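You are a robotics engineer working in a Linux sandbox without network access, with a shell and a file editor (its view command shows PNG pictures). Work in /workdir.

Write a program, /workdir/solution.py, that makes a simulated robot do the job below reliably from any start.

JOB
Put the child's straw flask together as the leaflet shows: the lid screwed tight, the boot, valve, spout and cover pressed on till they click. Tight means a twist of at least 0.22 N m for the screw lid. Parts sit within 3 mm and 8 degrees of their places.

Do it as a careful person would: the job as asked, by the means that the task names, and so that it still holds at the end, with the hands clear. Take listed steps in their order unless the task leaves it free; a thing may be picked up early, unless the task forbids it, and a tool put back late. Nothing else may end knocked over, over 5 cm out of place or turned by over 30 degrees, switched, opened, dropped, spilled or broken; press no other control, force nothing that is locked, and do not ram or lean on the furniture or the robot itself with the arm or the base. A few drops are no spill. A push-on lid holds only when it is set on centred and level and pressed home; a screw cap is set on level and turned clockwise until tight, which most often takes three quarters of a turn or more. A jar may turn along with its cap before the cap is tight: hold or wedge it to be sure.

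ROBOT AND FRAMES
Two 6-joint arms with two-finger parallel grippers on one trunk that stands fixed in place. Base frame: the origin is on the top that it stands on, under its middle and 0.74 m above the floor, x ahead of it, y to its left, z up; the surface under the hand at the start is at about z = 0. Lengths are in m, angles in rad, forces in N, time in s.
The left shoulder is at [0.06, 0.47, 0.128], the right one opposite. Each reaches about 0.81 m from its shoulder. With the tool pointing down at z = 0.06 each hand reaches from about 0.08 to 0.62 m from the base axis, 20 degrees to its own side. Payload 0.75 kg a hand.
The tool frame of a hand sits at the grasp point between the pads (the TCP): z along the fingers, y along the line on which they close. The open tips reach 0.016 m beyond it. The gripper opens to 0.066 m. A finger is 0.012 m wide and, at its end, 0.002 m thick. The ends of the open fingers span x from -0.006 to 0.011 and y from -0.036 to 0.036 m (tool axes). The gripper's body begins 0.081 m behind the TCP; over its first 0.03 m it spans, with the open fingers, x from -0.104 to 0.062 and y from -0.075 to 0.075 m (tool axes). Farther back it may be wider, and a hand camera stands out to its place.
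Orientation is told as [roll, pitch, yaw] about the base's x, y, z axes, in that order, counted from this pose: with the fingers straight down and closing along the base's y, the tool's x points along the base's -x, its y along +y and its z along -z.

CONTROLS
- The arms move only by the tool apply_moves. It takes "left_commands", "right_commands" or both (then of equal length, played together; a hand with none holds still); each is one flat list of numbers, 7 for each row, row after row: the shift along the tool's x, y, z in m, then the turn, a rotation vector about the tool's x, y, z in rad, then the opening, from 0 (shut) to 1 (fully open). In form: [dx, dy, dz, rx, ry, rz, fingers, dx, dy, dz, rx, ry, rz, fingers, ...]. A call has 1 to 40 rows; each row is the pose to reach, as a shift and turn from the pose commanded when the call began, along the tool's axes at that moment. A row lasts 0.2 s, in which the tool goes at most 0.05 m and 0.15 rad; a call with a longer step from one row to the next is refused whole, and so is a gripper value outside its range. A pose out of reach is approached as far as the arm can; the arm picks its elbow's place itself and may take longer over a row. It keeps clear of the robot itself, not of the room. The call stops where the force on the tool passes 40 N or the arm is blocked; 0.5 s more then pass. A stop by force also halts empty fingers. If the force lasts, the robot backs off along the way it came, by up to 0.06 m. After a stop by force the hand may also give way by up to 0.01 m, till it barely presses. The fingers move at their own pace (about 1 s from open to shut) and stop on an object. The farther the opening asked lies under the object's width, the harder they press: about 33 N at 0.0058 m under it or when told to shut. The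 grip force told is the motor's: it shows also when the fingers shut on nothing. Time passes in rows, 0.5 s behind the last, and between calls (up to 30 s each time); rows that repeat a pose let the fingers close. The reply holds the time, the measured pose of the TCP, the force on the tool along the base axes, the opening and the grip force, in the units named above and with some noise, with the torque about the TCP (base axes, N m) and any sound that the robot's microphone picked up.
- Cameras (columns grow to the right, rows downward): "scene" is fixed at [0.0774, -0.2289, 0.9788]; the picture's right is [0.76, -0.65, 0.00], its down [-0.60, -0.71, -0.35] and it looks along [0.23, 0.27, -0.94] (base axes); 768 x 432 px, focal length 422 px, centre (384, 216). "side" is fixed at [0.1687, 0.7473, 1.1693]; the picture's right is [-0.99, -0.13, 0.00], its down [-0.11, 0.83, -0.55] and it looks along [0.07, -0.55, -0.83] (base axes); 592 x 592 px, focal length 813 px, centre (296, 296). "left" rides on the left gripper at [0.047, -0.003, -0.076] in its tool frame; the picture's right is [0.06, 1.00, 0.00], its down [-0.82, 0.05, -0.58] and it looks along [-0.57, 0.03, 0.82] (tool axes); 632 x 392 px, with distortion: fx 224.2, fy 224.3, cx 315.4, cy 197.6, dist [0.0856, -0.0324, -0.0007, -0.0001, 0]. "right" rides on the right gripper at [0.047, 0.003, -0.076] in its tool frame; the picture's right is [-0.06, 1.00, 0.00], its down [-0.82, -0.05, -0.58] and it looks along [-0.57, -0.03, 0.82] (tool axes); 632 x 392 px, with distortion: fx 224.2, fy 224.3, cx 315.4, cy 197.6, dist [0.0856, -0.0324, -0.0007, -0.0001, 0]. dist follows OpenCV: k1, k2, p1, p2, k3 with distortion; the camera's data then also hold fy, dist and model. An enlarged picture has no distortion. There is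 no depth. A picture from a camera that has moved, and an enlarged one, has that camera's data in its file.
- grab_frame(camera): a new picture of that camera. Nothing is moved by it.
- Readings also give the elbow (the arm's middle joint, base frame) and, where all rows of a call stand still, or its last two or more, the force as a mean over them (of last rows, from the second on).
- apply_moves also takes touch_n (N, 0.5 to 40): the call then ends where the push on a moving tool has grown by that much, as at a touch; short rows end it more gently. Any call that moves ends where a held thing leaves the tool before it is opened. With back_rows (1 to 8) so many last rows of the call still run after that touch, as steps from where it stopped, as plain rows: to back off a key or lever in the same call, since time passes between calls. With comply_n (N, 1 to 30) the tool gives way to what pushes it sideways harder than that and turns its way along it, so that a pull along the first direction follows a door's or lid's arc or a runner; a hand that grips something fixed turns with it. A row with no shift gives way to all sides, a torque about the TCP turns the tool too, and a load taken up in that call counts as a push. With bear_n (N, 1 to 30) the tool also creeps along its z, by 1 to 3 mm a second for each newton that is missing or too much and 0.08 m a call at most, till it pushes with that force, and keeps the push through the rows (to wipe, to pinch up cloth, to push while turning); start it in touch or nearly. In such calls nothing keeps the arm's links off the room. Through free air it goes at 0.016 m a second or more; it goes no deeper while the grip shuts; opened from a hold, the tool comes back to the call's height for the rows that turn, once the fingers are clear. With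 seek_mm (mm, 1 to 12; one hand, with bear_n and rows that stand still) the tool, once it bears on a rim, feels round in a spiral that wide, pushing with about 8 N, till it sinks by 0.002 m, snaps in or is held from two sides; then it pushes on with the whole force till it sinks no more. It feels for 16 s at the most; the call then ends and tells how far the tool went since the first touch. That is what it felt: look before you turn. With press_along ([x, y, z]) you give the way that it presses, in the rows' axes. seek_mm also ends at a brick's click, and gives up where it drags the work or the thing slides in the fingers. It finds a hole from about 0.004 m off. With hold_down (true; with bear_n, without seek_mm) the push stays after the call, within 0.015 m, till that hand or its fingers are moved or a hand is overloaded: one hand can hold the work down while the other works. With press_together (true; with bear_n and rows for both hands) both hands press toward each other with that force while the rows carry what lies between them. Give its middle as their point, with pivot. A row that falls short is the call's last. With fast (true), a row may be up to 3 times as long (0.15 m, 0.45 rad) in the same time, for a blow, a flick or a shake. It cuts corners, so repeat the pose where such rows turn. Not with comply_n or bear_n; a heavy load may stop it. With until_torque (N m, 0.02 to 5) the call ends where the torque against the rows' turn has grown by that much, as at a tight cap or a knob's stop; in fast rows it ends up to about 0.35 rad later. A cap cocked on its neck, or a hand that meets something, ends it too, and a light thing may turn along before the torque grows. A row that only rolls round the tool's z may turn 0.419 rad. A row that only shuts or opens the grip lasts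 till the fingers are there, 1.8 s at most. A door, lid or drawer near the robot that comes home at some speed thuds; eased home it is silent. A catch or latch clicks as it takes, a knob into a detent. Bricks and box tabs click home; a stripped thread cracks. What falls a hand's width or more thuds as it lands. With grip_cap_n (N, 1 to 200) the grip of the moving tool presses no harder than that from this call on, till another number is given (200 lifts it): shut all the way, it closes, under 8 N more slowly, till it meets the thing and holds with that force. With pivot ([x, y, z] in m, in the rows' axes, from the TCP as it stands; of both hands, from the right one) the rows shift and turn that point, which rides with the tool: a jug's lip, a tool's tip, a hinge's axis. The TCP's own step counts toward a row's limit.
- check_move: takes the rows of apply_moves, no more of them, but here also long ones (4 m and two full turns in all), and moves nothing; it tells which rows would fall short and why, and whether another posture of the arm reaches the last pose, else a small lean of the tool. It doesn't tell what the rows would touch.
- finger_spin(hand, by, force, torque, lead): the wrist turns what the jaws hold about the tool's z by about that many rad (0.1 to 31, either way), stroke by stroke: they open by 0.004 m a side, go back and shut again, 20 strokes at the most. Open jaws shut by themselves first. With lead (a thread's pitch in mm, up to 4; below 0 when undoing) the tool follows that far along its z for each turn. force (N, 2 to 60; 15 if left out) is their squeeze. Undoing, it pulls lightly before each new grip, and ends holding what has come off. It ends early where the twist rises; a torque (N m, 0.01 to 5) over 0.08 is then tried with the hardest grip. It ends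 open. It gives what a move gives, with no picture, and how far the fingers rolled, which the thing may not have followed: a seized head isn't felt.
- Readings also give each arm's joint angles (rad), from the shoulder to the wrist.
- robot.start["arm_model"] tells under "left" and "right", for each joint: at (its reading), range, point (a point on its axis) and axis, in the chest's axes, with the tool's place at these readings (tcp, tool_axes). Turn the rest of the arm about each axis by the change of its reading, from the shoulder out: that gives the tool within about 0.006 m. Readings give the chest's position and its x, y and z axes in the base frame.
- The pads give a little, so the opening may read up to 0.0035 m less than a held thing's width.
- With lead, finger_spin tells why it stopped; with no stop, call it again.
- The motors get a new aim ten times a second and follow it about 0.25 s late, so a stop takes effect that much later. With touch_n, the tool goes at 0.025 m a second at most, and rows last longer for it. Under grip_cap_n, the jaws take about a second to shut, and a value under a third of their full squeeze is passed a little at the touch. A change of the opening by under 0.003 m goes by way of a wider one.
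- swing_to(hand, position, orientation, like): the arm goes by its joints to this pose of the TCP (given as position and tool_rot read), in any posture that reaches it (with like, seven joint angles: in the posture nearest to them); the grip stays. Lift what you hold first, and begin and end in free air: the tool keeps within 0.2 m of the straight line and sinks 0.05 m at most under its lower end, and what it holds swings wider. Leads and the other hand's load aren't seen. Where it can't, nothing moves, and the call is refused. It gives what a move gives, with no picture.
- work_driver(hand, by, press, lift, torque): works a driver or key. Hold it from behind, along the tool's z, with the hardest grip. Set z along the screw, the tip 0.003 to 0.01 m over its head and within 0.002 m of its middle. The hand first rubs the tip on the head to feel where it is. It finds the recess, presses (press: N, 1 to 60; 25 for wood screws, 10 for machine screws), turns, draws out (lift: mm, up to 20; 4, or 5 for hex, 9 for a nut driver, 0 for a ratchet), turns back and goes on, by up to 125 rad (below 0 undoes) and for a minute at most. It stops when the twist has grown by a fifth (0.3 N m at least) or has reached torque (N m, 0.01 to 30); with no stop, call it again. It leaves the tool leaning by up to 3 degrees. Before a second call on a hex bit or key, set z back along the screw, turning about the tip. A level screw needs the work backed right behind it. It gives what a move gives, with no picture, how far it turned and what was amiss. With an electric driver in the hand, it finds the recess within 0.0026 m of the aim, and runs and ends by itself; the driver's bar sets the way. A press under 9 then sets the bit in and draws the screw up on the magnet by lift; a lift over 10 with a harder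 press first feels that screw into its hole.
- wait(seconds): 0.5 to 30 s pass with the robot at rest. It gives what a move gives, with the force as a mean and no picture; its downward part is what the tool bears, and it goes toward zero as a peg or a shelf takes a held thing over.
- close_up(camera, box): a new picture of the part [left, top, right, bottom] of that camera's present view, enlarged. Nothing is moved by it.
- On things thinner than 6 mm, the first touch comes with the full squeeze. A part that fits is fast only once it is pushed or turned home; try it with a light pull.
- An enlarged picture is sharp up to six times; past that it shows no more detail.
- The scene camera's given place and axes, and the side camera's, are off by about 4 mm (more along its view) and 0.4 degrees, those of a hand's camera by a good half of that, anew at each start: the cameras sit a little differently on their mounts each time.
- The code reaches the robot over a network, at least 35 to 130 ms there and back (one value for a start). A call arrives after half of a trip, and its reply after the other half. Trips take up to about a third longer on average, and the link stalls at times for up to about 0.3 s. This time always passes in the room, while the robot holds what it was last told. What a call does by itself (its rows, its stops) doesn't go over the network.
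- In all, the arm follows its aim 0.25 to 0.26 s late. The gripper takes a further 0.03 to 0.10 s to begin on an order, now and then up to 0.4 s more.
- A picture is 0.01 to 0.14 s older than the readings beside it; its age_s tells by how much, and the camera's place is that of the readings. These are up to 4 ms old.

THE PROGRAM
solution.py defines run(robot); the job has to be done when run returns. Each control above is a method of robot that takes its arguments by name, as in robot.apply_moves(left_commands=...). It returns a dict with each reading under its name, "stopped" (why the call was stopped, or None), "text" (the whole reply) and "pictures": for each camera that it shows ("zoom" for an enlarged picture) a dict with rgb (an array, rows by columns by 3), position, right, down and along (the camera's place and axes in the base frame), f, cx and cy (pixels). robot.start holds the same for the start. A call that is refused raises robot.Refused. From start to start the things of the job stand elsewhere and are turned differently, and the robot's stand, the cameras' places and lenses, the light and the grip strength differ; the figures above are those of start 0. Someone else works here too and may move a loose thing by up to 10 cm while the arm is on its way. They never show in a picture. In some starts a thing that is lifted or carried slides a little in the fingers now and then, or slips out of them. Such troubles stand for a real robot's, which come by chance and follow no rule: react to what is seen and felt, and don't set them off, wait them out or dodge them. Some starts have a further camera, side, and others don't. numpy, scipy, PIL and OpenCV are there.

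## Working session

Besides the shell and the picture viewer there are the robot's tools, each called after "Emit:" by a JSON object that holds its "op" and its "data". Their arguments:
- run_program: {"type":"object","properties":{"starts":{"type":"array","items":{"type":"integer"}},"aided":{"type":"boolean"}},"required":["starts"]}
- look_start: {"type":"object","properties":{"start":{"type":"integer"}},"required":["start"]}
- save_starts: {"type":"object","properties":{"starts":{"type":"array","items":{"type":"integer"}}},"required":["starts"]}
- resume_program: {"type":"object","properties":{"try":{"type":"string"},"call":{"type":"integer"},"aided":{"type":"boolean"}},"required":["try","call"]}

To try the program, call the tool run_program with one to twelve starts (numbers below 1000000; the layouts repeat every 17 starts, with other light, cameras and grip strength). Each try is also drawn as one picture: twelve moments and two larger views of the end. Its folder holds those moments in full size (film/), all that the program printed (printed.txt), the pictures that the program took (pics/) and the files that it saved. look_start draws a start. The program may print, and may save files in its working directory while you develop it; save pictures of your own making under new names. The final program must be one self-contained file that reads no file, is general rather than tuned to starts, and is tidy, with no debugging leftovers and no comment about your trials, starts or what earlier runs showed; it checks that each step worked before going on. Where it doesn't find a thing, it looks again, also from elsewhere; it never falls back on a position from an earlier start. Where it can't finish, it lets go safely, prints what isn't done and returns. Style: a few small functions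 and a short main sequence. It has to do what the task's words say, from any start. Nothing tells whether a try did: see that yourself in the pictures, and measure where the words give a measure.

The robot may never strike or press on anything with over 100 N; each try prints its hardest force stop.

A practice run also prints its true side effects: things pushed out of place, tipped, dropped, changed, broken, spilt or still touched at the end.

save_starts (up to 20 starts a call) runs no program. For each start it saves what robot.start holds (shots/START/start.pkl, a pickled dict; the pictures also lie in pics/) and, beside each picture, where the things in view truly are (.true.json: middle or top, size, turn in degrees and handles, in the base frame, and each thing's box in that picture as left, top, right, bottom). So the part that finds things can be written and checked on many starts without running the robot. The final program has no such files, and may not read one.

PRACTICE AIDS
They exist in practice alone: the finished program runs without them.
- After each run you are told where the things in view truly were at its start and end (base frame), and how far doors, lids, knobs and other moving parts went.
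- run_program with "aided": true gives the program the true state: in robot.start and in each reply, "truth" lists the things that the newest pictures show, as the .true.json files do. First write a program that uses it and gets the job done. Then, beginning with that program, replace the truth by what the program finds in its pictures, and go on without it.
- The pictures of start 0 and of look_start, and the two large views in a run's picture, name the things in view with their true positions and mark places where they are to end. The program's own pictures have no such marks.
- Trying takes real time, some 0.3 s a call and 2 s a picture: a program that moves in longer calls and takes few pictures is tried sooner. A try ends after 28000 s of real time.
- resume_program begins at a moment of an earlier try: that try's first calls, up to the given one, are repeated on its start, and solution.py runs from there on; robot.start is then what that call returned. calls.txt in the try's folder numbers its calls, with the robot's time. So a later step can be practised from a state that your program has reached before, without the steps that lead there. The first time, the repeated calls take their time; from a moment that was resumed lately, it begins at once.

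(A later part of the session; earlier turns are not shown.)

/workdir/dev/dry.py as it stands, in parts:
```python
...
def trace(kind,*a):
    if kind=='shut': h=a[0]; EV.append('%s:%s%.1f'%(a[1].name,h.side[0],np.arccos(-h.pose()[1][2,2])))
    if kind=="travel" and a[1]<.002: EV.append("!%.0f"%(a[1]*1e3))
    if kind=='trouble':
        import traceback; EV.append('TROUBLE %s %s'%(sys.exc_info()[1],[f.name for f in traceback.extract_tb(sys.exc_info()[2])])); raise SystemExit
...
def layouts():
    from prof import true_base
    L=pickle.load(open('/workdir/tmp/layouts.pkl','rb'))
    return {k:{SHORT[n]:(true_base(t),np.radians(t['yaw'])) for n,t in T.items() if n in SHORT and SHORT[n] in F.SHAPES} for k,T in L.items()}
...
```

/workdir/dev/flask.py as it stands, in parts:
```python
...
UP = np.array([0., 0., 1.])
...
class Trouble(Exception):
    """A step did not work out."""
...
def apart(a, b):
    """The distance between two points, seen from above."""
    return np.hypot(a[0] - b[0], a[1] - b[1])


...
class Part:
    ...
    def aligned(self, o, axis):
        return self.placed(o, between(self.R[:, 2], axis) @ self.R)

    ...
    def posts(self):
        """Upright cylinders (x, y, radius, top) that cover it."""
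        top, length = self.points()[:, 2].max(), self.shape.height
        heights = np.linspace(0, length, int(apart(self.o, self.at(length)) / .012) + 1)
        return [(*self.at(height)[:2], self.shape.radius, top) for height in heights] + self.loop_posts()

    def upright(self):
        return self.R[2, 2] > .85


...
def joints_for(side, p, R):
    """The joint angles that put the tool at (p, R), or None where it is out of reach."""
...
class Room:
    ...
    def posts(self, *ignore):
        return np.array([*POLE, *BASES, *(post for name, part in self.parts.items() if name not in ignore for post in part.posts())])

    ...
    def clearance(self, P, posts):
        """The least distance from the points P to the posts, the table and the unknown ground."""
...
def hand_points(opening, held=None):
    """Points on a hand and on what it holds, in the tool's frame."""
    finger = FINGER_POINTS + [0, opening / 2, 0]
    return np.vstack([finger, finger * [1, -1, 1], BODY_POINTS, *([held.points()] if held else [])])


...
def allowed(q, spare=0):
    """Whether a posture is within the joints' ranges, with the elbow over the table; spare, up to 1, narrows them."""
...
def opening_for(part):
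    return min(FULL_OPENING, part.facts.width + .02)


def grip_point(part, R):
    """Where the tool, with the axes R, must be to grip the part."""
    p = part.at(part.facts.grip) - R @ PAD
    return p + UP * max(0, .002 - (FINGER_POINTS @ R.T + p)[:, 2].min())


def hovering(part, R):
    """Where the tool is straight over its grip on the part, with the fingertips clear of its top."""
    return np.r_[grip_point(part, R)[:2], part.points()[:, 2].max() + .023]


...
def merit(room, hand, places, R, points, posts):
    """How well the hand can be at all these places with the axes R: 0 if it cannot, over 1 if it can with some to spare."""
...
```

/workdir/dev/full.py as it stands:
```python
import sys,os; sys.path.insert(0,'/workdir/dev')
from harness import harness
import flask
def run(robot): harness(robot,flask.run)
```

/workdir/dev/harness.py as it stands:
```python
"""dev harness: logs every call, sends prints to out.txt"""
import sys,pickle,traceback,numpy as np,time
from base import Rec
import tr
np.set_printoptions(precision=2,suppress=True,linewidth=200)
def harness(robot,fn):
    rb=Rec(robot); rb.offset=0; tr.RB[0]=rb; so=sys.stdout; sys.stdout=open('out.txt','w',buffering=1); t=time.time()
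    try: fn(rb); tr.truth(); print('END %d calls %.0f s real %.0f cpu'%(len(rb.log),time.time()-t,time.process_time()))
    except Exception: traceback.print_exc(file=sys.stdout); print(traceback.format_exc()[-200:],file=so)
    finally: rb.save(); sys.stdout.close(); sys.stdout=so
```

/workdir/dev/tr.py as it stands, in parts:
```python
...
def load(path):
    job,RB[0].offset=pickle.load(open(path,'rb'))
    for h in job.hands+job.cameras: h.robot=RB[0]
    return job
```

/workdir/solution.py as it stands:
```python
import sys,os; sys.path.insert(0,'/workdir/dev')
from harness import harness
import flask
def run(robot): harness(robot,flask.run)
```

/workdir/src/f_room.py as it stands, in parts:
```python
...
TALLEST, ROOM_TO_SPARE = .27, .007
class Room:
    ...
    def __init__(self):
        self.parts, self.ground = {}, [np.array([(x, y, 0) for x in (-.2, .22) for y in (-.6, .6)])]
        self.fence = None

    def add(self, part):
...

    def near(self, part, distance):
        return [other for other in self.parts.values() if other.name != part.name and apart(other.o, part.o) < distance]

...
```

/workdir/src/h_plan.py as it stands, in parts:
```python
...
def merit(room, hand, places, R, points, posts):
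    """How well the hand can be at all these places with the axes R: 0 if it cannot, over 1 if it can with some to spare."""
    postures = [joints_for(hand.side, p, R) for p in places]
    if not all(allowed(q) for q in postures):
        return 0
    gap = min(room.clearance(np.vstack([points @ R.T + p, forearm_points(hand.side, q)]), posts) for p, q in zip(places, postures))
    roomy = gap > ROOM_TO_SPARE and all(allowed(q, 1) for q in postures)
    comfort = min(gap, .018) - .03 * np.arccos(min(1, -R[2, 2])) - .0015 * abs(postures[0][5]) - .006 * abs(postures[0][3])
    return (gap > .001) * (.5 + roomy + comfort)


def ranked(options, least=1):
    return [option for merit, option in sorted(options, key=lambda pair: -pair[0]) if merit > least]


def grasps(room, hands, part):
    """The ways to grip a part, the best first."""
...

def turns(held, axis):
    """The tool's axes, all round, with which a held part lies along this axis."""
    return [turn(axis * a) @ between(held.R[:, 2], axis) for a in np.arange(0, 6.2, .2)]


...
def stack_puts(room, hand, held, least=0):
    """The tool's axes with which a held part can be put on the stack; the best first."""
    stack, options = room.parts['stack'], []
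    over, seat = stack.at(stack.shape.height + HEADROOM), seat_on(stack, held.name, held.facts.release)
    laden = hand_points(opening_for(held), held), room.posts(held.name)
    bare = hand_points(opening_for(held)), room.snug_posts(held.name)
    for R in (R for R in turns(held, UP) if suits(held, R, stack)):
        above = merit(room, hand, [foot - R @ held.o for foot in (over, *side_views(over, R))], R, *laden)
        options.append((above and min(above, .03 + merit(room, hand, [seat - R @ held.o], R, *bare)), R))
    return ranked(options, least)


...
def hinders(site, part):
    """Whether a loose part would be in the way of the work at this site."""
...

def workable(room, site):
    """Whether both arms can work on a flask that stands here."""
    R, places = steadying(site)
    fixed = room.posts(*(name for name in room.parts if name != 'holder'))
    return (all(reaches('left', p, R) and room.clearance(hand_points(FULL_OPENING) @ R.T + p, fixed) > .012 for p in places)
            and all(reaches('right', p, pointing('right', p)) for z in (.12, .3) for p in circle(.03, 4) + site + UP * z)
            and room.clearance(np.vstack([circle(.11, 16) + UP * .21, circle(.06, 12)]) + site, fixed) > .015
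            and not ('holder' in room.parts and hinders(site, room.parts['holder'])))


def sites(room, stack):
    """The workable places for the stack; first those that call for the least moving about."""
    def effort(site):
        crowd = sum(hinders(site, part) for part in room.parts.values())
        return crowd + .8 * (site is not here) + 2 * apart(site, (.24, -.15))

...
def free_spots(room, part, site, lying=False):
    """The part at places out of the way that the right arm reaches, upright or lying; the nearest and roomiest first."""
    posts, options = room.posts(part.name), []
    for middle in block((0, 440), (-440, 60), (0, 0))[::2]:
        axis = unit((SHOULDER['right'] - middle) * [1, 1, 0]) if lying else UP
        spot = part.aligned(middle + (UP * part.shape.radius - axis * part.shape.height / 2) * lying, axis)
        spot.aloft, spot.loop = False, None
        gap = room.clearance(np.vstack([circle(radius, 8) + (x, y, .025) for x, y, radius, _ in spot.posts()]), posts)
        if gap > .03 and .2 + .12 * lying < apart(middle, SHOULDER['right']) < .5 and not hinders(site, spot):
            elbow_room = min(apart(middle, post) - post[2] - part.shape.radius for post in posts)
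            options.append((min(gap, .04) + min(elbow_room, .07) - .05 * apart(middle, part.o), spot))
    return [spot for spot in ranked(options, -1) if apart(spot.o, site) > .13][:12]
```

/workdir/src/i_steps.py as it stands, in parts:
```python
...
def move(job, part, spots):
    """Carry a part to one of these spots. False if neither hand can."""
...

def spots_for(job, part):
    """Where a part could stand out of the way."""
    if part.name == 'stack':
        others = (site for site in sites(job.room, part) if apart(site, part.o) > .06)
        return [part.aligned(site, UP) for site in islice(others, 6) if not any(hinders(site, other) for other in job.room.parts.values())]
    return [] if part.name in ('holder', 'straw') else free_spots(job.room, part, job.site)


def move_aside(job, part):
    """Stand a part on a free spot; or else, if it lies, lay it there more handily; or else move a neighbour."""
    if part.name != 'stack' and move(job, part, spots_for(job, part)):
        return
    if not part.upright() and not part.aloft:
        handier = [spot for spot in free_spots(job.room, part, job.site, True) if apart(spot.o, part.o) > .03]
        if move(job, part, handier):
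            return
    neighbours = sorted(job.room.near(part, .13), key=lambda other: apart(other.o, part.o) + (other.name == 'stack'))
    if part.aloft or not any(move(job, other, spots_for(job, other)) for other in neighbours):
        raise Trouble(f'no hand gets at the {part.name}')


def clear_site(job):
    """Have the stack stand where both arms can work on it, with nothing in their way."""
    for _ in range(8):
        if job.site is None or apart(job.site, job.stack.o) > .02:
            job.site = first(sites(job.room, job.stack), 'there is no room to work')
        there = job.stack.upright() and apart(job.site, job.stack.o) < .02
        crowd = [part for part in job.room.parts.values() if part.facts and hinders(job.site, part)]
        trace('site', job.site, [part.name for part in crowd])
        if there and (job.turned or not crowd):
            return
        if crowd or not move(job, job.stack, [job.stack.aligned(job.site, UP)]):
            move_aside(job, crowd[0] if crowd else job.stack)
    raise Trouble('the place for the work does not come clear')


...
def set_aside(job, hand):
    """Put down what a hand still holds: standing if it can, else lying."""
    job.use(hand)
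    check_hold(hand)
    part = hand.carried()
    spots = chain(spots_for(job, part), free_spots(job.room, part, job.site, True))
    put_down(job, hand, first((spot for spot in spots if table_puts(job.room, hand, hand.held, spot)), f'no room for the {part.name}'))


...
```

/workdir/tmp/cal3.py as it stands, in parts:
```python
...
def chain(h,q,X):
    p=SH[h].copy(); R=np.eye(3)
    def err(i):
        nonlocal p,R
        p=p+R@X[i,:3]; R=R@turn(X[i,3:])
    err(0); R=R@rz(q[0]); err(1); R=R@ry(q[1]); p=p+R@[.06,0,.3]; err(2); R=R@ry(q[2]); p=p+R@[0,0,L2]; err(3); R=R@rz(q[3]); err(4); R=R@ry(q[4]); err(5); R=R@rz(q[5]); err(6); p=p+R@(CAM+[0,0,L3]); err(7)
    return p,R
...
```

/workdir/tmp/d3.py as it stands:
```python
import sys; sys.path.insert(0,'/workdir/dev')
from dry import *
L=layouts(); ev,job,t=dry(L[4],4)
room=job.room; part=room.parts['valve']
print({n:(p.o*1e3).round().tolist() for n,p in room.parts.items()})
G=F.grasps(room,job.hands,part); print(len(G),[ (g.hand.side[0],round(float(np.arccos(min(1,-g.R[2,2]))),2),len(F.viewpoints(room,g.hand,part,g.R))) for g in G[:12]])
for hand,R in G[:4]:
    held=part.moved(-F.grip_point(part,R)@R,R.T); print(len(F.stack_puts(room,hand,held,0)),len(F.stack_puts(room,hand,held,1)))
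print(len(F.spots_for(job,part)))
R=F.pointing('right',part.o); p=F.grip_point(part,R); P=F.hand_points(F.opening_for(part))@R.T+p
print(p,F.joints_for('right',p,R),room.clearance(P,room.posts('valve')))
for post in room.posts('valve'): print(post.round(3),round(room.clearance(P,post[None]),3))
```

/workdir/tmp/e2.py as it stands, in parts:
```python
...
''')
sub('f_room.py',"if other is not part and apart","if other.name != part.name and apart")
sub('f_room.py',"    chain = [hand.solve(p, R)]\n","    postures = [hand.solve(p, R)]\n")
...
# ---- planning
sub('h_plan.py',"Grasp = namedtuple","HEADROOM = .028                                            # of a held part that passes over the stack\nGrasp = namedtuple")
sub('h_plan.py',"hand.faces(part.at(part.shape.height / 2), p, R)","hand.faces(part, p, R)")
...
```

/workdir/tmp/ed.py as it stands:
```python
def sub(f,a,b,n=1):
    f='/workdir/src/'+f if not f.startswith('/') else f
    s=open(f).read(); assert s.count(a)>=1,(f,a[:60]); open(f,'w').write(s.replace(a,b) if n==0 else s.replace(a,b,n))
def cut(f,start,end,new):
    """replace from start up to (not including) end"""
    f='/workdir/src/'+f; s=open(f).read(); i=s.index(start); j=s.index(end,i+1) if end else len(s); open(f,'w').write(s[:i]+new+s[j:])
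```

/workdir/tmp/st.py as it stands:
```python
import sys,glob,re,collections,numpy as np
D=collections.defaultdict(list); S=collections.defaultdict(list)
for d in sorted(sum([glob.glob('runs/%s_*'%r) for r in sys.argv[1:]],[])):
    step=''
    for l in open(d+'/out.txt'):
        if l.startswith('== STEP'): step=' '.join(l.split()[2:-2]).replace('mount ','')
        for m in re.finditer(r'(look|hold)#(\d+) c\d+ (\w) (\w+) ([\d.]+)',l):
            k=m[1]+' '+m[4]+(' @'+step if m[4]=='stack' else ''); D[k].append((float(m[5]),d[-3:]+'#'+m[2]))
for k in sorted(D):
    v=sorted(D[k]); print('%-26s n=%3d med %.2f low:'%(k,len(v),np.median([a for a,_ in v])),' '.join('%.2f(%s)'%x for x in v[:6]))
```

```bash
cd /workdir && cat >> tmp/d3.py <<'E'
import itertools
best=[]
points=F.hand_points(F.opening_for(part)); posts=room.posts('valve')
for a in np.arange(0,6.2,.2):
  for pitch in (-.6,-.45,-.3,0,.15,.3,.45,.6):
    R=F.rz(a)@F.ry(np.pi-pitch); p=F.grip_point(part,R); q=F.joints_for('right',p,R)
    if F.allowed(q):
        P=points@R.T+p; f=room.fence; room.fence=None; g1=room.clearance(P,posts); room.fence=f
        best.append((round(room.clearance(P,posts),4),round(g1,4),round(a,1),pitch,q.round(2).tolist(),round(F.merit(room,job.right,[p,F.hovering(part,R),F.hovering(part,R)+F.UP*.04],R,points,posts),3)))
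for b in sorted(best)[::-1][:8]: print(b)
import pickle
T=pickle.load(open('/workdir/tmp/layouts.pkl','rb'))[4]
for n,t in T.items():
    if SHORT.get(n) not in F.SHAPES: print(n,{k:v for k,v in t.items() if k in('middle','top','size','yaw','position')})
E
python3 tmp/d3.py | tail -14
```

```text
[ 0.233 -0.147  0.007  0.104] -0.024
[ 0.231 -0.142  0.007  0.104] -0.024
[ 0.24  -0.28   0.028  0.046] -0.024
(np.float64(0.0057), np.float64(0.0057), np.float64(3.6), 0, [0.88, 0.32, 1.87, 0.0, 0.95, -2.72], np.float64(0.502))
(np.float64(0.0018), np.float64(0.0018), np.float64(1.2), 0.6, [0.74, 0.13, 2.32, 1.08, 0.29, -1.45], np.float64(0.475))
(np.float64(0.0016), np.float64(0.0016), np.float64(1.2), 0.3, [0.82, 0.2, 2.1, 0.2, 0.58, -0.54], np.float64(0.491))
(np.float64(0.0013), np.float64(0.0038), np.float64(2.4), 0, [0.88, 0.33, 1.86, 0.0, 0.96, -1.52], np.float64(0.499))
(np.float64(0.0011), np.float64(0.0011), np.float64(1.2), 0.45, [0.78, 0.15, 2.21, 0.47, 0.4, -0.82], np.float64(0.484))
(np.float64(0.0005), np.float64(0.0005), np.float64(4.4), -0.3, [0.8, 0.19, 2.11, 0.24, 0.58, 2.5], np.float64(0.0))
(np.float64(-0.0001), np.float64(0.0072), np.float64(5.6), 0.3, [1.02, 0.35, 1.85, -0.35, 1.01, 1.9], np.float64(0.0))
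(np.float64(-0.0005), np.float64(-0.0005), np.float64(5.2), 0.3, [1.0, 0.41, 1.75, -0.29, 1.15, 2.23], np.float64(0.0))
straw flask leaflet {'size': [0.42, 0.193, 0.265], 'yaw': -85.0}
straw holder {'size': [0.06, 0.06, 0.036], 'yaw': -59.0}
round vase {'size': [0.138, 0.136, 0.19], 'yaw': -70.0}
```

```bash
cd /workdir && python3 - <<'E'
import sys; sys.path.insert(0,'/workdir/tmp')
from ed import *
sub('f_room.py',"        self.fence = None\n","        self.fence, self.spare = None, ROOM_TO_SPARE\n")
sub('f_room.py','''    def near(self''','''    def without(self, part):
        twin = copy(self)
        twin.parts = {name: other for name, other in self.parts.items() if other is not part}
        return twin

    def near(self''')
sub('h_plan.py',"roomy = gap > ROOM_TO_SPARE and","roomy = gap > room.spare and")
cut('i_steps.py',"    neighbours = sorted(job.room.near(part, .13)","def clear_site",'''    neighbours = sorted(job.room.near(part, .17) * (not part.aloft), key=lambda other: (
        not grasps(job.room.without(other), job.hands, part), other.name == 'stack', apart(other.o, part.o)))
    if not any(move(job, other, spots_for(job, other)) for other in neighbours):
        job.room.spare /= 2
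        raise Trouble(f'no hand gets at the {part.name}')


''')
E
python3 dev/build.py; (python3 dev/dry.py 0 1 2 3 4 5 6 7 8 > tmp/o1 2>&1 &  python3 dev/dry.py 9 10 11 12 13 14 15 16 > tmp/o2 2>&1; wait); cat tmp/o1 tmp/o2 | sed 's/swing swing//'
```

```text
0 [ 195. -146.] 10s 1949 rows flask:r0.0 ring:l0.3 ring:r0.0 seal:l0.0 seal:r0.0 lid:l0.0 lid:r0.0 stack:r0.0  straw:r0.0 valve:l0.3 valve:r0.0 spout:r0.3 cover:r0.0
1 [ 178. -160.] 9s 1945 rows stack:r0.2 flask:l0.0 flask:r0.0 ring:l0.0 ring:r0.0 seal:l0.0 seal:r0.0 lid:r0.0 stack:r0.0  straw:r0.0 valve:r0.3 spout:r0.0 cover:r0.0
2 [ 178. -140.] 13s 1948 rows spout:r0.0 stack:r0.2 flask:l0.3 flask:r0.0 ring:l0.0 ring:r0.0 seal:r0.5 lid:r0.0 stack:r0.0  straw:r0.0 valve:r0.0 spout:r0.0 cover:r0.1
3 [ 265. -178.] 8s 1655 rows flask:r0.0 ring:l0.0 ring:r0.0 seal:l0.0 seal:r0.0 lid:r0.0 stack:r0.0  straw:r0.0 valve:r0.0 spout:r0.0 cover:r0.0
no hand can bring the valve
4 [ 240. -100.] 13s 1476 rows stack:r0.0 flask:r0.3 ring:l0.0 ring:r0.0 seal:r0.0 lid:r0.0 stack:r0.0  straw:r0.0 stack:r0.0 cover:r0.0 cover:r0.0 cover:r0.0 cover:r0.0 TROUBLE no hand can bring the valve ['attempt', 'mount', 'fetch']
5 [ 238. -160.] 13s 1676 rows lid:r0.0 cover:r0.0 stack:r0.4 flask:r0.0 ring:r0.6 seal:r0.5 lid:r0.0 stack:r0.0  straw:r0.0 valve:r0.3 spout:r0.0 cover:r0.0
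6 [ 178. -120.] 11s 1715 rows stack:r0.2 flask:l0.5 flask:r0.0 ring:r0.0 seal:r0.3 lid:r0.0 stack:r0.0  straw:r0.0 valve:r0.3 spout:r0.0 cover:r0.0
7 [178. -80.] 16s 1903 rows stack:r0.0 flask:r0.5 ring:l0.3 ring:r0.0 seal:l0.3 seal:r0.0 lid:r0.0 stack:r0.0  straw:r0.0 valve:r0.0 spout:r0.0 cover:r0.0
8 [198. -80.] 13s 1768 rows stack:l0.0 flask:r0.0 ring:l0.3 ring:r0.0 seal:r0.0 lid:r0.0 stack:r0.0  straw:r0.0 valve:r0.0 spout:r0.0 cover:r0.0
9 [ 218. -160.] 7s 1646 rows cover:r0.0 stack:r0.0 flask:r0.3 ring:l0.0 ring:r0.0 seal:r0.5 lid:r0.0 stack:r0.0  straw:r0.0 valve:r0.5 spout:r0.3 cover:r0.0
10 [ 298. -160.] 7s 1738 rows stack:r0.0 flask:r0.6 !2 ring:l0.0 ring:r0.0 seal:l0.0 seal:r0.0 lid:r0.5 stack:r0.0  straw:r0.0 valve:r0.0 spout:r0.3 cover:r0.0
11 [ 158. -200.] 15s 1649 rows stack:r0.3 flask:r0.0 ring:r0.0 seal:l0.0 seal:r0.0 lid:r0.0 stack:r0.0  straw:r0.0 valve:r0.3 spout:r0.0 cover:r0.0
12 [ 275. -233.] 7s 1354 rows cover:r0.0 flask:r0.0 ring:r0.2 seal:r0.3 lid:r0.4 stack:r0.0  straw:r0.0 valve:r0.0 spout:r0.3 cover:r0.0
13 [ 238. -120.] 11s 1670 rows stack:r0.0 flask:r0.6 !2 ring:l0.0 ring:r0.0 seal:r0.3 lid:r0.0 stack:r0.0  straw:r0.0 valve:r0.0 spout:r0.0 cover:r0.0
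14 [ 198. -120.] 12s 1839 rows stack:r0.0 flask:l0.0 flask:r0.0 ring:l0.3 ring:r0.0 seal:r0.3 lid:r0.0 stack:r0.0  straw:r0.0 valve:r0.3 spout:r0.0 cover:r0.0
15 [ 198. -140.] 11s 1834 rows stack:r0.0 flask:l0.3 flask:r0.0 ring:l0.3 ring:r0.0 seal:r0.0 lid:r0.0 stack:r0.0  straw:r0.0 valve:r0.6 spout:r0.0 cover:r0.2
16 [ 178. -180.] 22s 1913 rows cover:r0.0 stack:r0.0 flask:r0.0 ring:r0.5 seal:l0.0 seal:r0.0 lid:l0.0 lid:r0.0 stack:r0.0  straw:r0.3 valve:r0.3 spout:r0.3 cover:r0.0
```

```bash
cd /workdir && python3 - <<'E'
import sys; sys.path.insert(0,'/workdir/tmp')
from ed import *
sub('h_plan.py','''def turns(held''','''def loop_room(room, held, R):
    """A small bonus for turning the ring's loop away from the parts that are still to be picked up."""
    tip = room.parts['stack'].o + R @ held.R[:, 0] * .06
    return .3 * min(.12, *(apart(tip, part.o) for part in room.parts.values() if part.name not in ('stack', 'ring')))


def turns(held''')
sub('h_plan.py',"        options.append((above and min(above, .03 + merit(room, hand, [seat - R @ held.o], R, *bare)), R))\n",
"""        both = above and min(above, .03 + merit(room, hand, [seat - R @ held.o], R, *bare))
        options.append((both + loop_room(room, held, R) if both and held.name == 'ring' else both, R))
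""")
sub('h_plan.py','''    return [spot for spot in ranked(options, -1) if apart(spot.o, site) > .13][:12]''','''    return [spot for spot in ranked(options, -1) if apart(spot.o, site) > .14]''')
cut('i_steps.py',"def spots_for(","def clear_site",'''def spots_for(job, part, keep_off=None):
    """Where a part could stand out of the way, well away from the point keep_off if there is one."""
    if part.name == 'stack':
        spots = (part.aligned(site, UP) for site in sites(job.room, part) if not crowd(job.room, site))
    else:
        spots = free_spots(job.room, part, job.site) if part.name not in ('holder', 'straw') else []
    return list(islice((spot for spot in spots if keep_off is None or apart(spot.o, keep_off) > .16), 12))


def move_aside(job, part):
    """Stand a part on a free spot; or else, if it lies, lay it there more handily; or else move a neighbour."""
    if part.name != 'stack' and move(job, part, spots_for(job, part)):
        return
    if not part.upright() and not part.aloft:
        if move(job, part, [spot for spot in free_spots(job.room, part, job.site, True) if apart(spot.o, part.o) > .03][:12]):
            return
    neighbours = sorted([] if part.aloft else job.room.near(part, .17), key=lambda other: (
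        not grasps(job.room.without(other), job.hands, part), other.name == 'stack', apart(other.o, part.o)))
    if not any(move(job, other, spots_for(job, other, part.o)) for other in neighbours):
        job.room.spare /= 2
        raise Trouble(f'no hand gets at the {part.name}')


''')
sub('i_steps.py','''        crowd = [part for part in job.room.parts.values() if part.facts and hinders(job.site, part)]
        trace('site', job.site, [part.name for part in crowd])
        if there and (job.turned or not crowd):
            return
        if crowd or not move(job, job.stack, [job.stack.aligned(job.site, UP)]):
            move_aside(job, crowd[0] if crowd else job.stack)''','''        in_the_way = crowd(job.room, job.site)
        trace('site', job.site, [part.name for part in in_the_way])
        if there and (job.turned or not in_the_way):
            return
        if in_the_way or not move(job, job.stack, [job.stack.aligned(job.site, UP)]):
            move_aside(job, in_the_way[0] if in_the_way else job.stack)''')
sub('i_steps.py',"spots = chain(spots_for(job, part), free_spots(job.room, part, job.site, True))","spots = spots_for(job, part) + free_spots(job.room, part, job.site, True)")
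sub('h_plan.py','''def workable(''','''def crowd(room, site):
    return [part for part in room.parts.values() if part.name != 'holder' and hinders(site, part)]


def workable(''')
sub('h_plan.py','''        crowd = sum(hinders(site, part) for part in room.parts.values())
        return crowd + .8''','''        return len(crowd(room, site)) + .8''')
E
python3 dev/build.py; (python3 dev/dry.py 0 1 2 3 4 5 6 7 8 > tmp/o1 2>&1 &  python3 dev/dry.py 9 10 11 12 13 14 15 16 > tmp/o2 2>&1; wait); cat tmp/o1 tmp/o2 | sed 's/swing swing//' | cut -c1-250
```

```text
0 [ 195. -146.] 10s 1949 rows flask:r0.0 ring:l0.3 ring:r0.0 seal:l0.0 seal:r0.0 lid:l0.0 lid:r0.0 stack:r0.0  straw:r0.0 valve:l0.3 valve:r0.0 spout:r0.3 cover:r0.0
1 [ 178. -160.] 9s 1934 rows stack:r0.2 flask:l0.0 flask:r0.0 ring:l0.0 ring:r0.0 seal:l0.0 seal:r0.0 lid:r0.0 stack:r0.0  straw:r0.0 valve:r0.3 spout:r0.0 cover:r0.0
2 [ 178. -140.] 14s 1948 rows spout:r0.0 stack:r0.2 flask:l0.3 flask:r0.0 ring:l0.0 ring:r0.0 seal:r0.5 lid:r0.0 stack:r0.0  straw:r0.0 valve:r0.0 spout:r0.0 cover:r0.1
3 [ 265. -178.] 8s 1715 rows flask:r0.0 ring:l0.1 ring:r0.0 seal:l0.3 seal:r0.0 lid:r0.0 stack:r0.0  straw:r0.0 valve:r0.0 spout:r0.0 cover:r0.0
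4 [ 178. -160.] 10s 1663 rows stack:r0.0 flask:r0.3 ring:l0.0 ring:r0.0 seal:r0.0 lid:r0.0 stack:r0.0  straw:r0.0 valve:r0.3 spout:r0.3 cover:r0.0
5 [ 238. -160.] 13s 1632 rows lid:r0.0 cover:r0.0 stack:r0.4 flask:r0.0 ring:r0.6 seal:r0.5 lid:r0.0 stack:r0.0  straw:r0.0 valve:r0.3 spout:r0.0 cover:r0.0
6 [ 178. -120.] 12s 1713 rows stack:r0.2 flask:l0.5 flask:r0.0 ring:r0.0 seal:r0.3 lid:r0.0 stack:r0.0  straw:r0.0 valve:r0.3 spout:r0.0 cover:r0.0
7 [178. -80.] 26s 1884 rows stack:r0.0 flask:r0.5 ring:l0.5 ring:r0.0 seal:l0.4 seal:r0.0 lid:r0.0 stack:r0.0  straw:r0.0 valve:r0.0 spout:r0.0 cover:r0.0
8 [198. -80.] 12s 1745 rows stack:l0.0 flask:r0.0 ring:l0.3 ring:r0.0 seal:r0.0 lid:r0.0 stack:r0.0  straw:r0.0 valve:r0.0 spout:r0.0 cover:r0.0
9 [ 218. -160.] 8s 1644 rows cover:r0.0 stack:r0.0 flask:r0.3 ring:l0.0 ring:r0.0 seal:r0.5 lid:r0.0 stack:r0.0  straw:r0.0 valve:r0.5 spout:r0.0 cover:r0.0
10 [ 298. -160.] 8s 1735 rows stack:r0.0 flask:r0.6 !2 ring:l0.0 ring:r0.0 seal:l0.0 seal:r0.0 lid:r0.5 stack:r0.0  straw:r0.0 valve:r0.0 spout:r0.3 cover:r0.0
11 [ 158. -200.] 15s 1649 rows stack:r0.3 flask:r0.0 ring:r0.0 seal:l0.0 seal:r0.0 lid:r0.0 stack:r0.0  straw:r0.0 valve:r0.3 spout:r0.0 cover:r0.0
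12 [ 275. -233.] 8s 1435 rows cover:r0.0 flask:r0.0 ring:r0.2 seal:r0.3 lid:r0.4 stack:r0.0  straw:r0.0 valve:r0.0 spout:r0.3 cover:r0.0
13 [ 238. -120.] 12s 1744 rows stack:r0.0 flask:r0.6 !2 ring:l0.0 ring:r0.0 seal:r0.3 lid:r0.0 stack:r0.0  straw:r0.0 valve:r0.0 spout:r0.0 cover:r0.0
14 [ 198. -120.] 12s 1826 rows stack:r0.0 flask:l0.0 flask:r0.0 ring:l0.3 ring:r0.0 seal:r0.3 lid:r0.0 stack:r0.0  straw:r0.0 valve:r0.3 spout:r0.0 cover:r0.0
15 [ 198. -140.] 12s 1843 rows stack:r0.0 flask:l0.4 flask:r0.0 ring:l0.5 ring:r0.0 seal:r0.0 lid:r0.0 stack:r0.0  straw:r0.0 valve:r0.6 spout:r0.0 cover:r0.2
16 [ 178. -180.] 21s 1886 rows cover:r0.0 stack:r0.0 flask:r0.0 ring:r0.5 seal:l0.0 seal:r0.0 lid:l0.0 lid:r0.0 stack:r0.0  straw:r0.3 valve:r0.3 spout:r0.3 cover:r0.0
```

```bash
cd /workdir
cp dev/full.py solution.py
```

```text
(no output)
```

Emit:
{"op": "run_program", "data": {"starts": [4,6,10,11,12,13,14,102,103,110], "aided": true}}

```text
start 4: the program ran to its end; ended at 565 s after 340 calls; force stops 0; side effects: none; picture: runs/029_start4/film.png
truly, at the start (base frame, m): rubber flask boot middle [0.225, -0.16, 0.011], turned 138.0 degrees; carrying ring middle [0.234, 0.308, 0.005], turned 41.0 degrees; mouth seal middle [0.248, -0.069, 0.006], turned -155.0 degrees; drinking straw middle [0.233, -0.423, 0.07], turned 115.0 degrees; small steel flask middle [0.234, 0.081, 0.058], turned -167.0 degrees; screw lid middle [0.035, -0.2, 0.019], turned -136.0 degrees; air valve middle [0.316, -0.165, 0.006], turned -135.0 degrees; drinking spout middle [0.303, 0.041, 0.017], turned -102.0 degrees; spout cover middle [0.262, -0.271, 0.023], turned -25.0 degrees; straw flask leaflet middle [0.5, -0.041, 0.133], turned -85.0 degrees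; straw holder middle [0.232, -0.426, 0.018], turned -59.0 degrees; round vase middle [0.56, -0.48, 0.095], turned -70.0 degrees
truly, at the end (base frame, m): rubber flask boot middle [0.178, -0.169, 0.011], turned 118.0 degrees; carrying ring middle [0.166, -0.18, 0.099], turned -141.0 degrees; mouth seal middle [0.178, -0.169, 0.118], turned -177.0 degrees; drinking straw middle [0.179, -0.169, 0.086], turned 179.0 degrees; small steel flask middle [0.178, -0.169, 0.062], turned 172.0 degrees; screw lid middle [0.178, -0.169, 0.125], turned -154.0 degrees; air valve middle [0.163, -0.177, 0.144], turned 122.0 degrees; drinking spout middle [0.178, -0.169, 0.154], turned 123.0 degrees; spout cover middle [0.178, -0.169, 0.153], turned -39.0 degrees; straw holder middle [0.232, -0.426, 0.018], turned -59.0 degrees; round vase middle [0.56, -0.48, 0.095], turned -70.0 degrees; photo frame middle [0.583, 0.361, 0.104], turned -78.0 degrees

start 6: the program ran to its end; ended at 587 s after 339 calls; force stops 0; side effects: none; picture: runs/029_start6/film.png
truly, at the start (base frame, m): rubber flask boot middle [0.301, 0.042, 0.011], turned 180.0 degrees; carrying ring middle [0.123, 0.023, 0.005], turned -179.0 degrees; mouth seal middle [0.137, 0.133, 0.006], turned -104.0 degrees; drinking straw middle [0.209, -0.406, 0.07], turned 120.0 degrees; small steel flask middle [0.227, 0.31, 0.058], turned -17.0 degrees; screw lid middle [0.26, -0.307, 0.019], turned -176.0 degrees; air valve middle [0.307, -0.392, 0.006], turned -113.0 degrees; drinking spout middle [0.291, -0.119, 0.017], turned 151.0 degrees; spout cover middle [0.257, -0.215, 0.023], turned -13.0 degrees; straw flask leaflet middle [0.514, 0.001, 0.133], turned -89.0 degrees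; straw holder middle [0.209, -0.406, 0.018], turned -54.0 degrees; round vase middle [0.56, -0.43, 0.095], turned -70.0 degrees; photo frame middle [0.583, 0.411, 0.104], turned -78.0 degrees
truly, at the end (base frame, m): rubber flask boot middle [0.178, -0.137, 0.011], turned -180.0 degrees; carrying ring middle [0.165, -0.146, 0.099], turned -144.0 degrees; mouth seal middle [0.178, -0.137, 0.118], turned -135.0 degrees; drinking straw middle [0.178, -0.137, 0.086], turned -177.0 degrees; small steel flask middle [0.178, -0.137, 0.062], turned 128.0 degrees; screw lid middle [0.178, -0.137, 0.125], turned -164.0 degrees; air valve middle [0.161, -0.142, 0.143], turned 144.0 degrees; drinking spout middle [0.178, -0.137, 0.154], turned 119.0 degrees; spout cover middle [0.178, -0.137, 0.153], turned 62.0 degrees; straw holder middle [0.207, -0.406, 0.018], turned -54.0 degrees; photo frame middle [0.583, 0.411, 0.104], turned -78.0 degrees; round vase middle [0.56, -0.43, 0.095], turned -70.0 degrees

start 10: the program ran to its end; ended at 590 s after 353 calls; force stops 0; side effects: none; picture: runs/029_start10/film.png
truly, at the start (base frame, m): rubber flask boot middle [0.326, -0.131, 0.011], turned -61.0 degrees; carrying ring middle [0.197, 0.241, 0.005], turned 84.0 degrees; mouth seal middle [0.417, 0.24, 0.006], turned -151.0 degrees; drinking straw middle [0.284, -0.339, 0.07], turned 121.0 degrees; small steel flask middle [0.371, 0.098, 0.058], turned -110.0 degrees; screw lid middle [0.273, 0.141, 0.019], turned 109.0 degrees; air valve middle [0.356, -0.018, 0.006], turned -136.0 degrees; drinking spout middle [0.204, 0.109, 0.017], turned -144.0 degrees; spout cover middle [0.144, -0.085, 0.023], turned -160.0 degrees; straw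 holder middle [0.284, -0.339, 0.018], turned -53.0 degrees; straw flask leaflet middle [0.592, 0.1, 0.133], turned -85.0 degrees; round vase middle [0.61, -0.38, 0.095], turned -70.0 degrees
truly, at the end (base frame, m): rubber flask boot middle [0.301, -0.164, 0.011], turned -81.0 degrees; carrying ring middle [0.317, -0.163, 0.099], turned 5.0 degrees; mouth seal middle [0.3, -0.165, 0.118], turned -69.0 degrees; drinking straw middle [0.301, -0.164, 0.086], turned 137.0 degrees; small steel flask middle [0.301, -0.164, 0.062], turned -128.0 degrees; screw lid middle [0.301, -0.164, 0.125], turned 62.0 degrees; air valve middle [0.309, -0.149, 0.143], turned -136.0 degrees; drinking spout middle [0.301, -0.164, 0.154], turned -178.0 degrees; spout cover middle [0.301, -0.164, 0.153], turned 170.0 degrees; straw holder middle [0.283, -0.34, 0.018], turned -53.0 degrees; photo frame middle [0.633, 0.461, 0.104], turned -78.0 degrees; round vase middle [0.61, -0.38, 0.095], turned -70.0 degrees

start 11: the program ran to its end; ended at 550 s after 334 calls; force stops 0; side effects: none; picture: runs/029_start11/film.png
truly, at the start (base frame, m): rubber flask boot middle [0.239, 0.099, 0.011], turned -175.0 degrees; carrying ring middle [0.247, -0.068, 0.005], turned -178.0 degrees; mouth seal middle [0.201, 0.327, 0.006], turned -52.0 degrees; drinking straw middle [0.275, -0.345, 0.07], turned 71.0 degrees; small steel flask middle [0.13, 0.008, 0.058], turned 17.0 degrees; screw lid middle [0.351, -0.177, 0.019], turned -164.0 degrees; air valve middle [0.434, -0.358, 0.006], turned 131.0 degrees; drinking spout middle [0.197, 0.003, 0.017], turned 123.0 degrees; spout cover middle [0.349, -0.019, 0.023], turned -29.0 degrees; straw flask leaflet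 middle [0.54, -0.063, 0.133], turned -86.0 degrees; straw holder middle [0.275, -0.345, 0.018], turned -103.0 degrees; photo frame middle [0.583, 0.411, 0.104], turned -78.0 degrees; round vase middle [0.56, -0.43, 0.095], turned -70.0 degrees
truly, at the end (base frame, m): rubber flask boot middle [0.157, -0.203, 0.011], turned -177.0 degrees; carrying ring middle [0.148, -0.217, 0.099], turned -124.0 degrees; mouth seal middle [0.157, -0.204, 0.118], turned -34.0 degrees; drinking straw middle [0.157, -0.203, 0.086], turned 79.0 degrees; small steel flask middle [0.157, -0.203, 0.062], turned 37.0 degrees; screw lid middle [0.157, -0.203, 0.125], turned -162.0 degrees; air valve middle [0.141, -0.209, 0.145], turned 16.0 degrees; drinking spout middle [0.157, -0.203, 0.154], turned 84.0 degrees; spout cover middle [0.157, -0.203, 0.153], turned -105.0 degrees; straw holder middle [0.275, -0.346, 0.018], turned -103.0 degrees; round vase middle [0.56, -0.43, 0.095], turned -70.0 degrees; photo frame middle [0.583, 0.411, 0.104], turned -78.0 degrees

start 12: the program ran to its end; ended at 526 s after 320 calls; force stops 0; side effects: none; picture: runs/029_start12/film.png
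truly, at the start (base frame, m): rubber flask boot middle [0.277, -0.233, 0.011], turned -127.0 degrees; carrying ring middle [0.331, 0.066, 0.005], turned 70.0 degrees; mouth seal middle [0.228, 0.122, 0.006], turned -119.0 degrees; drinking straw middle [0.391, -0.336, 0.07], turned 86.0 degrees; small steel flask middle [0.363, -0.071, 0.058], turned 117.0 degrees; screw lid middle [0.139, -0.341, 0.019], turned -71.0 degrees; air valve middle [0.293, -0.13, 0.006], turned -54.0 degrees; drinking spout middle [0.111, -0.016, 0.017], turned 60.0 degrees; spout cover middle [0.235, -0.008, 0.023], turned -151.0 degrees; straw flask leaflet middle [0.559, -0.018, 0.133], turned -84.0 degrees; straw holder middle [0.391, -0.336, 0.018], turned -88.0 degrees; round vase middle [0.61, -0.43, 0.095], turned -70.0 degrees
truly, at the end (base frame, m): rubber flask boot middle [0.277, -0.237, 0.011], turned 152.0 degrees; carrying ring middle [0.261, -0.241, 0.099], turned -170.0 degrees; mouth seal middle [0.277, -0.238, 0.118], turned 131.0 degrees; drinking straw middle [0.277, -0.237, 0.086], turned 109.0 degrees; small steel flask middle [0.277, -0.237, 0.062], turned 10.0 degrees; screw lid middle [0.277, -0.237, 0.125], turned 166.0 degrees; air valve middle [0.26, -0.233, 0.143], turned -103.0 degrees; drinking spout middle [0.277, -0.237, 0.154], turned 29.0 degrees; spout cover middle [0.277, -0.237, 0.153], turned -171.0 degrees; straw holder middle [0.389, -0.337, 0.018], turned -88.0 degrees; round vase middle [0.61, -0.43, 0.095], turned -70.0 degrees; photo frame middle [0.633, 0.411, 0.104], turned -78.0 degrees

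start 13: the program ran to its end; ended at 569 s after 323 calls; force stops 0; side effects: none; picture: runs/029_start13/film.png
truly, at the start (base frame, m): rubber flask boot middle [0.268, -0.088, 0.011], turned -101.0 degrees; carrying ring middle [0.274, 0.188, 0.005], turned -60.0 degrees; mouth seal middle [0.364, 0.064, 0.006], turned -42.0 degrees; drinking straw middle [0.267, -0.458, 0.07], turned 126.0 degrees; small steel flask middle [0.055, 0.112, 0.058], turned 107.0 degrees; screw lid middle [0.24, 0.034, 0.019], turned -134.0 degrees; air valve middle [0.096, -0.1, 0.006], turned 22.0 degrees; drinking spout middle [0.381, -0.206, 0.017], turned 27.0 degrees; spout cover middle [0.217, -0.244, 0.023], turned -7.0 degrees; straw flask leaflet middle [0.517, -0.071, 0.133], turned -91.0 degrees; straw holder middle [0.267, -0.458, 0.018], turned -48.0 degrees; round vase middle [0.56, -0.53, 0.095], turned -70.0 degrees; photo frame middle [0.583, 0.311, 0.104], turned -78.0 degrees
truly, at the end (base frame, m): rubber flask boot middle [0.237, -0.129, 0.011], turned -111.0 degrees; carrying ring middle [0.254, -0.128, 0.099], turned 1.0 degrees; mouth seal middle [0.237, -0.129, 0.118], turned -56.0 degrees; drinking straw middle [0.237, -0.128, 0.086], turned 178.0 degrees; small steel flask middle [0.237, -0.129, 0.062], turned 8.0 degrees; screw lid middle [0.237, -0.129, 0.125], turned -171.0 degrees; air valve middle [0.22, -0.131, 0.143], turned -47.0 degrees; drinking spout middle [0.237, -0.129, 0.154], turned -147.0 degrees; spout cover middle [0.237, -0.129, 0.153], turned 120.0 degrees; straw holder middle [0.267, -0.457, 0.018], turned -48.0 degrees; round vase middle [0.56, -0.53, 0.095], turned -70.0 degrees; photo frame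 middle [0.583, 0.311, 0.104], turned -78.0 degrees

start 14: the program ran to its end; ended at 632 s after 349 calls; force stops 0; side effects: none; picture: runs/029_start14/film.png
truly, at the start (base frame, m): rubber flask boot middle [0.269, -0.059, 0.011], turned -96.0 degrees; carrying ring middle [0.583, 0.162, 0.005], turned -5.0 degrees; mouth seal middle [0.432, 0.033, 0.006], turned -58.0 degrees; drinking straw middle [0.277, -0.498, 0.07], turned 93.0 degrees; small steel flask middle [0.2, 0.27, 0.058], turned 163.0 degrees; screw lid middle [0.381, -0.146, 0.019], turned -46.0 degrees; air valve middle [0.409, -0.306, 0.006], turned -64.0 degrees; drinking spout middle [0.338, -0.329, 0.017], turned 65.0 degrees; spout cover middle [0.27, -0.22, 0.023], turned 43.0 degrees; straw holder middle [0.277, -0.498, 0.018], turned -81.0 degrees; straw flask leaflet middle [0.647, -0.17, 0.133], turned -85.0 degrees; photo frame middle [0.683, 0.311, 0.104], turned -78.0 degrees
truly, at the end (base frame, m): rubber flask boot middle [0.235, -0.114, 0.011], turned 135.0 degrees; carrying ring middle [0.239, -0.098, 0.099], turned 75.0 degrees; mouth seal middle [0.234, -0.114, 0.118], turned -144.0 degrees; drinking straw middle [0.234, -0.114, 0.086], turned 151.0 degrees; small steel flask middle [0.235, -0.114, 0.062], turned 7.0 degrees; screw lid middle [0.235, -0.114, 0.125], turned -150.0 degrees; air valve middle [0.22, -0.123, 0.143], turned 39.0 degrees; drinking spout middle [0.235, -0.114, 0.154], turned 96.0 degrees; spout cover middle [0.235, -0.114, 0.153], turned 146.0 degrees; straw holder middle [0.277, -0.499, 0.018], turned -81.0 degrees

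start 102: the program ran to its end; ended at 424 s after 325 calls; force stops 0; side effects: none; picture: runs/029_start102/film.png
truly, at the start (base frame, m): rubber flask boot middle [0.196, -0.146, 0.011], turned -98.0 degrees; carrying ring middle [0.173, 0.333, 0.005], turned -13.0 degrees; mouth seal middle [0.42, 0.178, 0.006], turned -131.0 degrees; drinking straw middle [0.464, -0.258, 0.07], turned 113.0 degrees; small steel flask middle [0.209, 0.032, 0.058], turned -92.0 degrees; screw lid middle [0.291, 0.205, 0.019], turned 23.0 degrees; air valve middle [0.495, 0.148, 0.006], turned -126.0 degrees; drinking spout middle [0.236, 0.092, 0.017], turned -83.0 degrees; spout cover middle [0.316, 0.021, 0.023], turned -157.0 degrees; straw holder middle [0.464, -0.258, 0.018], turned -61.0 degrees; straw flask leaflet middle [0.626, 0.158, 0.133], turned -91.0 degrees; round vase middle [0.66, -0.33, 0.095], turned -70.0 degrees
truly, at the end (base frame, m): rubber flask boot middle [0.197, -0.149, 0.011], turned -97.0 degrees; carrying ring middle [0.091, 0.362, 0.005], turned -14.0 degrees; mouth seal middle [0.42, 0.178, 0.006], turned -131.0 degrees; drinking straw middle [0.464, -0.258, 0.07], turned 113.0 degrees; small steel flask middle [0.197, -0.149, 0.062], turned -6.0 degrees; screw lid middle [0.291, 0.205, 0.019], turned 23.0 degrees; air valve middle [0.495, 0.148, 0.006], turned -126.0 degrees; drinking spout middle [0.236, 0.092, 0.017], turned -83.0 degrees; spout cover middle [0.368, -0.137, 0.023], turned -169.0 degrees; straw holder middle [0.464, -0.258, 0.018], turned -61.0 degrees

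start 103: the program ran to its end; ended at 662 s after 366 calls; force stops 0; side effects: none; picture: runs/029_start103/film.png
truly, at the start (base frame, m): rubber flask boot middle [0.207, 0.075, 0.011], turned 77.0 degrees; carrying ring middle [0.1, 0.248, 0.005], turned 55.0 degrees; mouth seal middle [0.368, 0.238, 0.006], turned -77.0 degrees; drinking straw middle [0.347, -0.321, 0.07], turned 75.0 degrees; small steel flask middle [0.239, 0.392, 0.058], turned -58.0 degrees; screw lid middle [0.272, -0.083, 0.019], turned -91.0 degrees; air valve middle [0.43, -0.363, 0.006], turned -74.0 degrees; drinking spout middle [0.339, -0.027, 0.017], turned -1.0 degrees; spout cover middle [0.197, -0.279, 0.023], turned 47.0 degrees; straw flask leaflet middle [0.536, 0.058, 0.133], turned -91.0 degrees; straw holder middle [0.347, -0.321, 0.018], turned -99.0 degrees; photo frame middle [0.633, 0.461, 0.104], turned -78.0 degrees
truly, at the end (base frame, m): rubber flask boot middle [0.17, -0.167, 0.011], turned 33.0 degrees; carrying ring middle [0.157, -0.158, 0.099], turned 147.0 degrees; mouth seal middle [0.171, -0.167, 0.118], turned -64.0 degrees; drinking straw middle [0.171, -0.167, 0.086], turned 113.0 degrees; small steel flask middle [0.17, -0.167, 0.062], turned -153.0 degrees; screw lid middle [0.17, -0.167, 0.125], turned -115.0 degrees; air valve middle [0.163, -0.183, 0.144], turned -155.0 degrees; drinking spout middle [0.17, -0.167, 0.154], turned 13.0 degrees; spout cover middle [0.17, -0.167, 0.153], turned 148.0 degrees; straw holder middle [0.346, -0.321, 0.018], turned -99.0 degrees; photo frame middle [0.633, 0.461, 0.104], turned -78.0 degrees; round vase middle [0.61, -0.38, 0.095], turned -70.0 degrees

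start 110: the program ran to its end; ended at 609 s after 326 calls; force stops 0; side effects: none; picture: runs/029_start110/film.png
truly, at the start (base frame, m): rubber flask boot middle [0.165, 0.109, 0.011], turned -78.0 degrees; carrying ring middle [0.218, 0.228, 0.005], turned -26.0 degrees; mouth seal middle [0.244, 0.054, 0.006], turned -102.0 degrees; drinking straw middle [0.259, -0.452, 0.07], turned 112.0 degrees; small steel flask middle [0.359, -0.132, 0.058], turned 47.0 degrees; screw lid middle [0.27, -0.179, 0.019], turned -82.0 degrees; air valve middle [0.295, 0.036, 0.006], turned 164.0 degrees; drinking spout middle [0.325, -0.279, 0.017], turned 61.0 degrees; spout cover middle [0.138, -0.187, 0.023], turned 106.0 degrees; straw flask leaflet middle [0.552, -0.003, 0.133], turned -89.0 degrees; photo frame middle [0.583, 0.361, 0.104], turned -78.0 degrees; straw holder middle [0.259, -0.452, 0.018], turned -62.0 degrees; round vase middle [0.56, -0.48, 0.095], turned -70.0 degrees
truly, at the end (base frame, m): rubber flask boot middle [0.196, -0.079, 0.011], turned -5.0 degrees; carrying ring middle [0.211, -0.083, 0.099], turned -18.0 degrees; mouth seal middle [0.196, -0.079, 0.118], turned -169.0 degrees; drinking straw middle [0.195, -0.078, 0.086], turned -174.0 degrees; small steel flask middle [0.196, -0.079, 0.062], turned 27.0 degrees; screw lid middle [0.196, -0.079, 0.125], turned -1.0 degrees; air valve middle [0.213, -0.079, 0.143], turned 106.0 degrees; drinking spout middle [0.196, -0.079, 0.154], turned -50.0 degrees; spout cover middle [0.196, -0.079, 0.153], turned 71.0 degrees; straw holder middle [0.258, -0.452, 0.018], turned -62.0 degrees; round vase middle [0.56, -0.48, 0.095], turned -70.0 degrees; photo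 frame middle [0.583, 0.361, 0.104], turned -78.0 degrees
```

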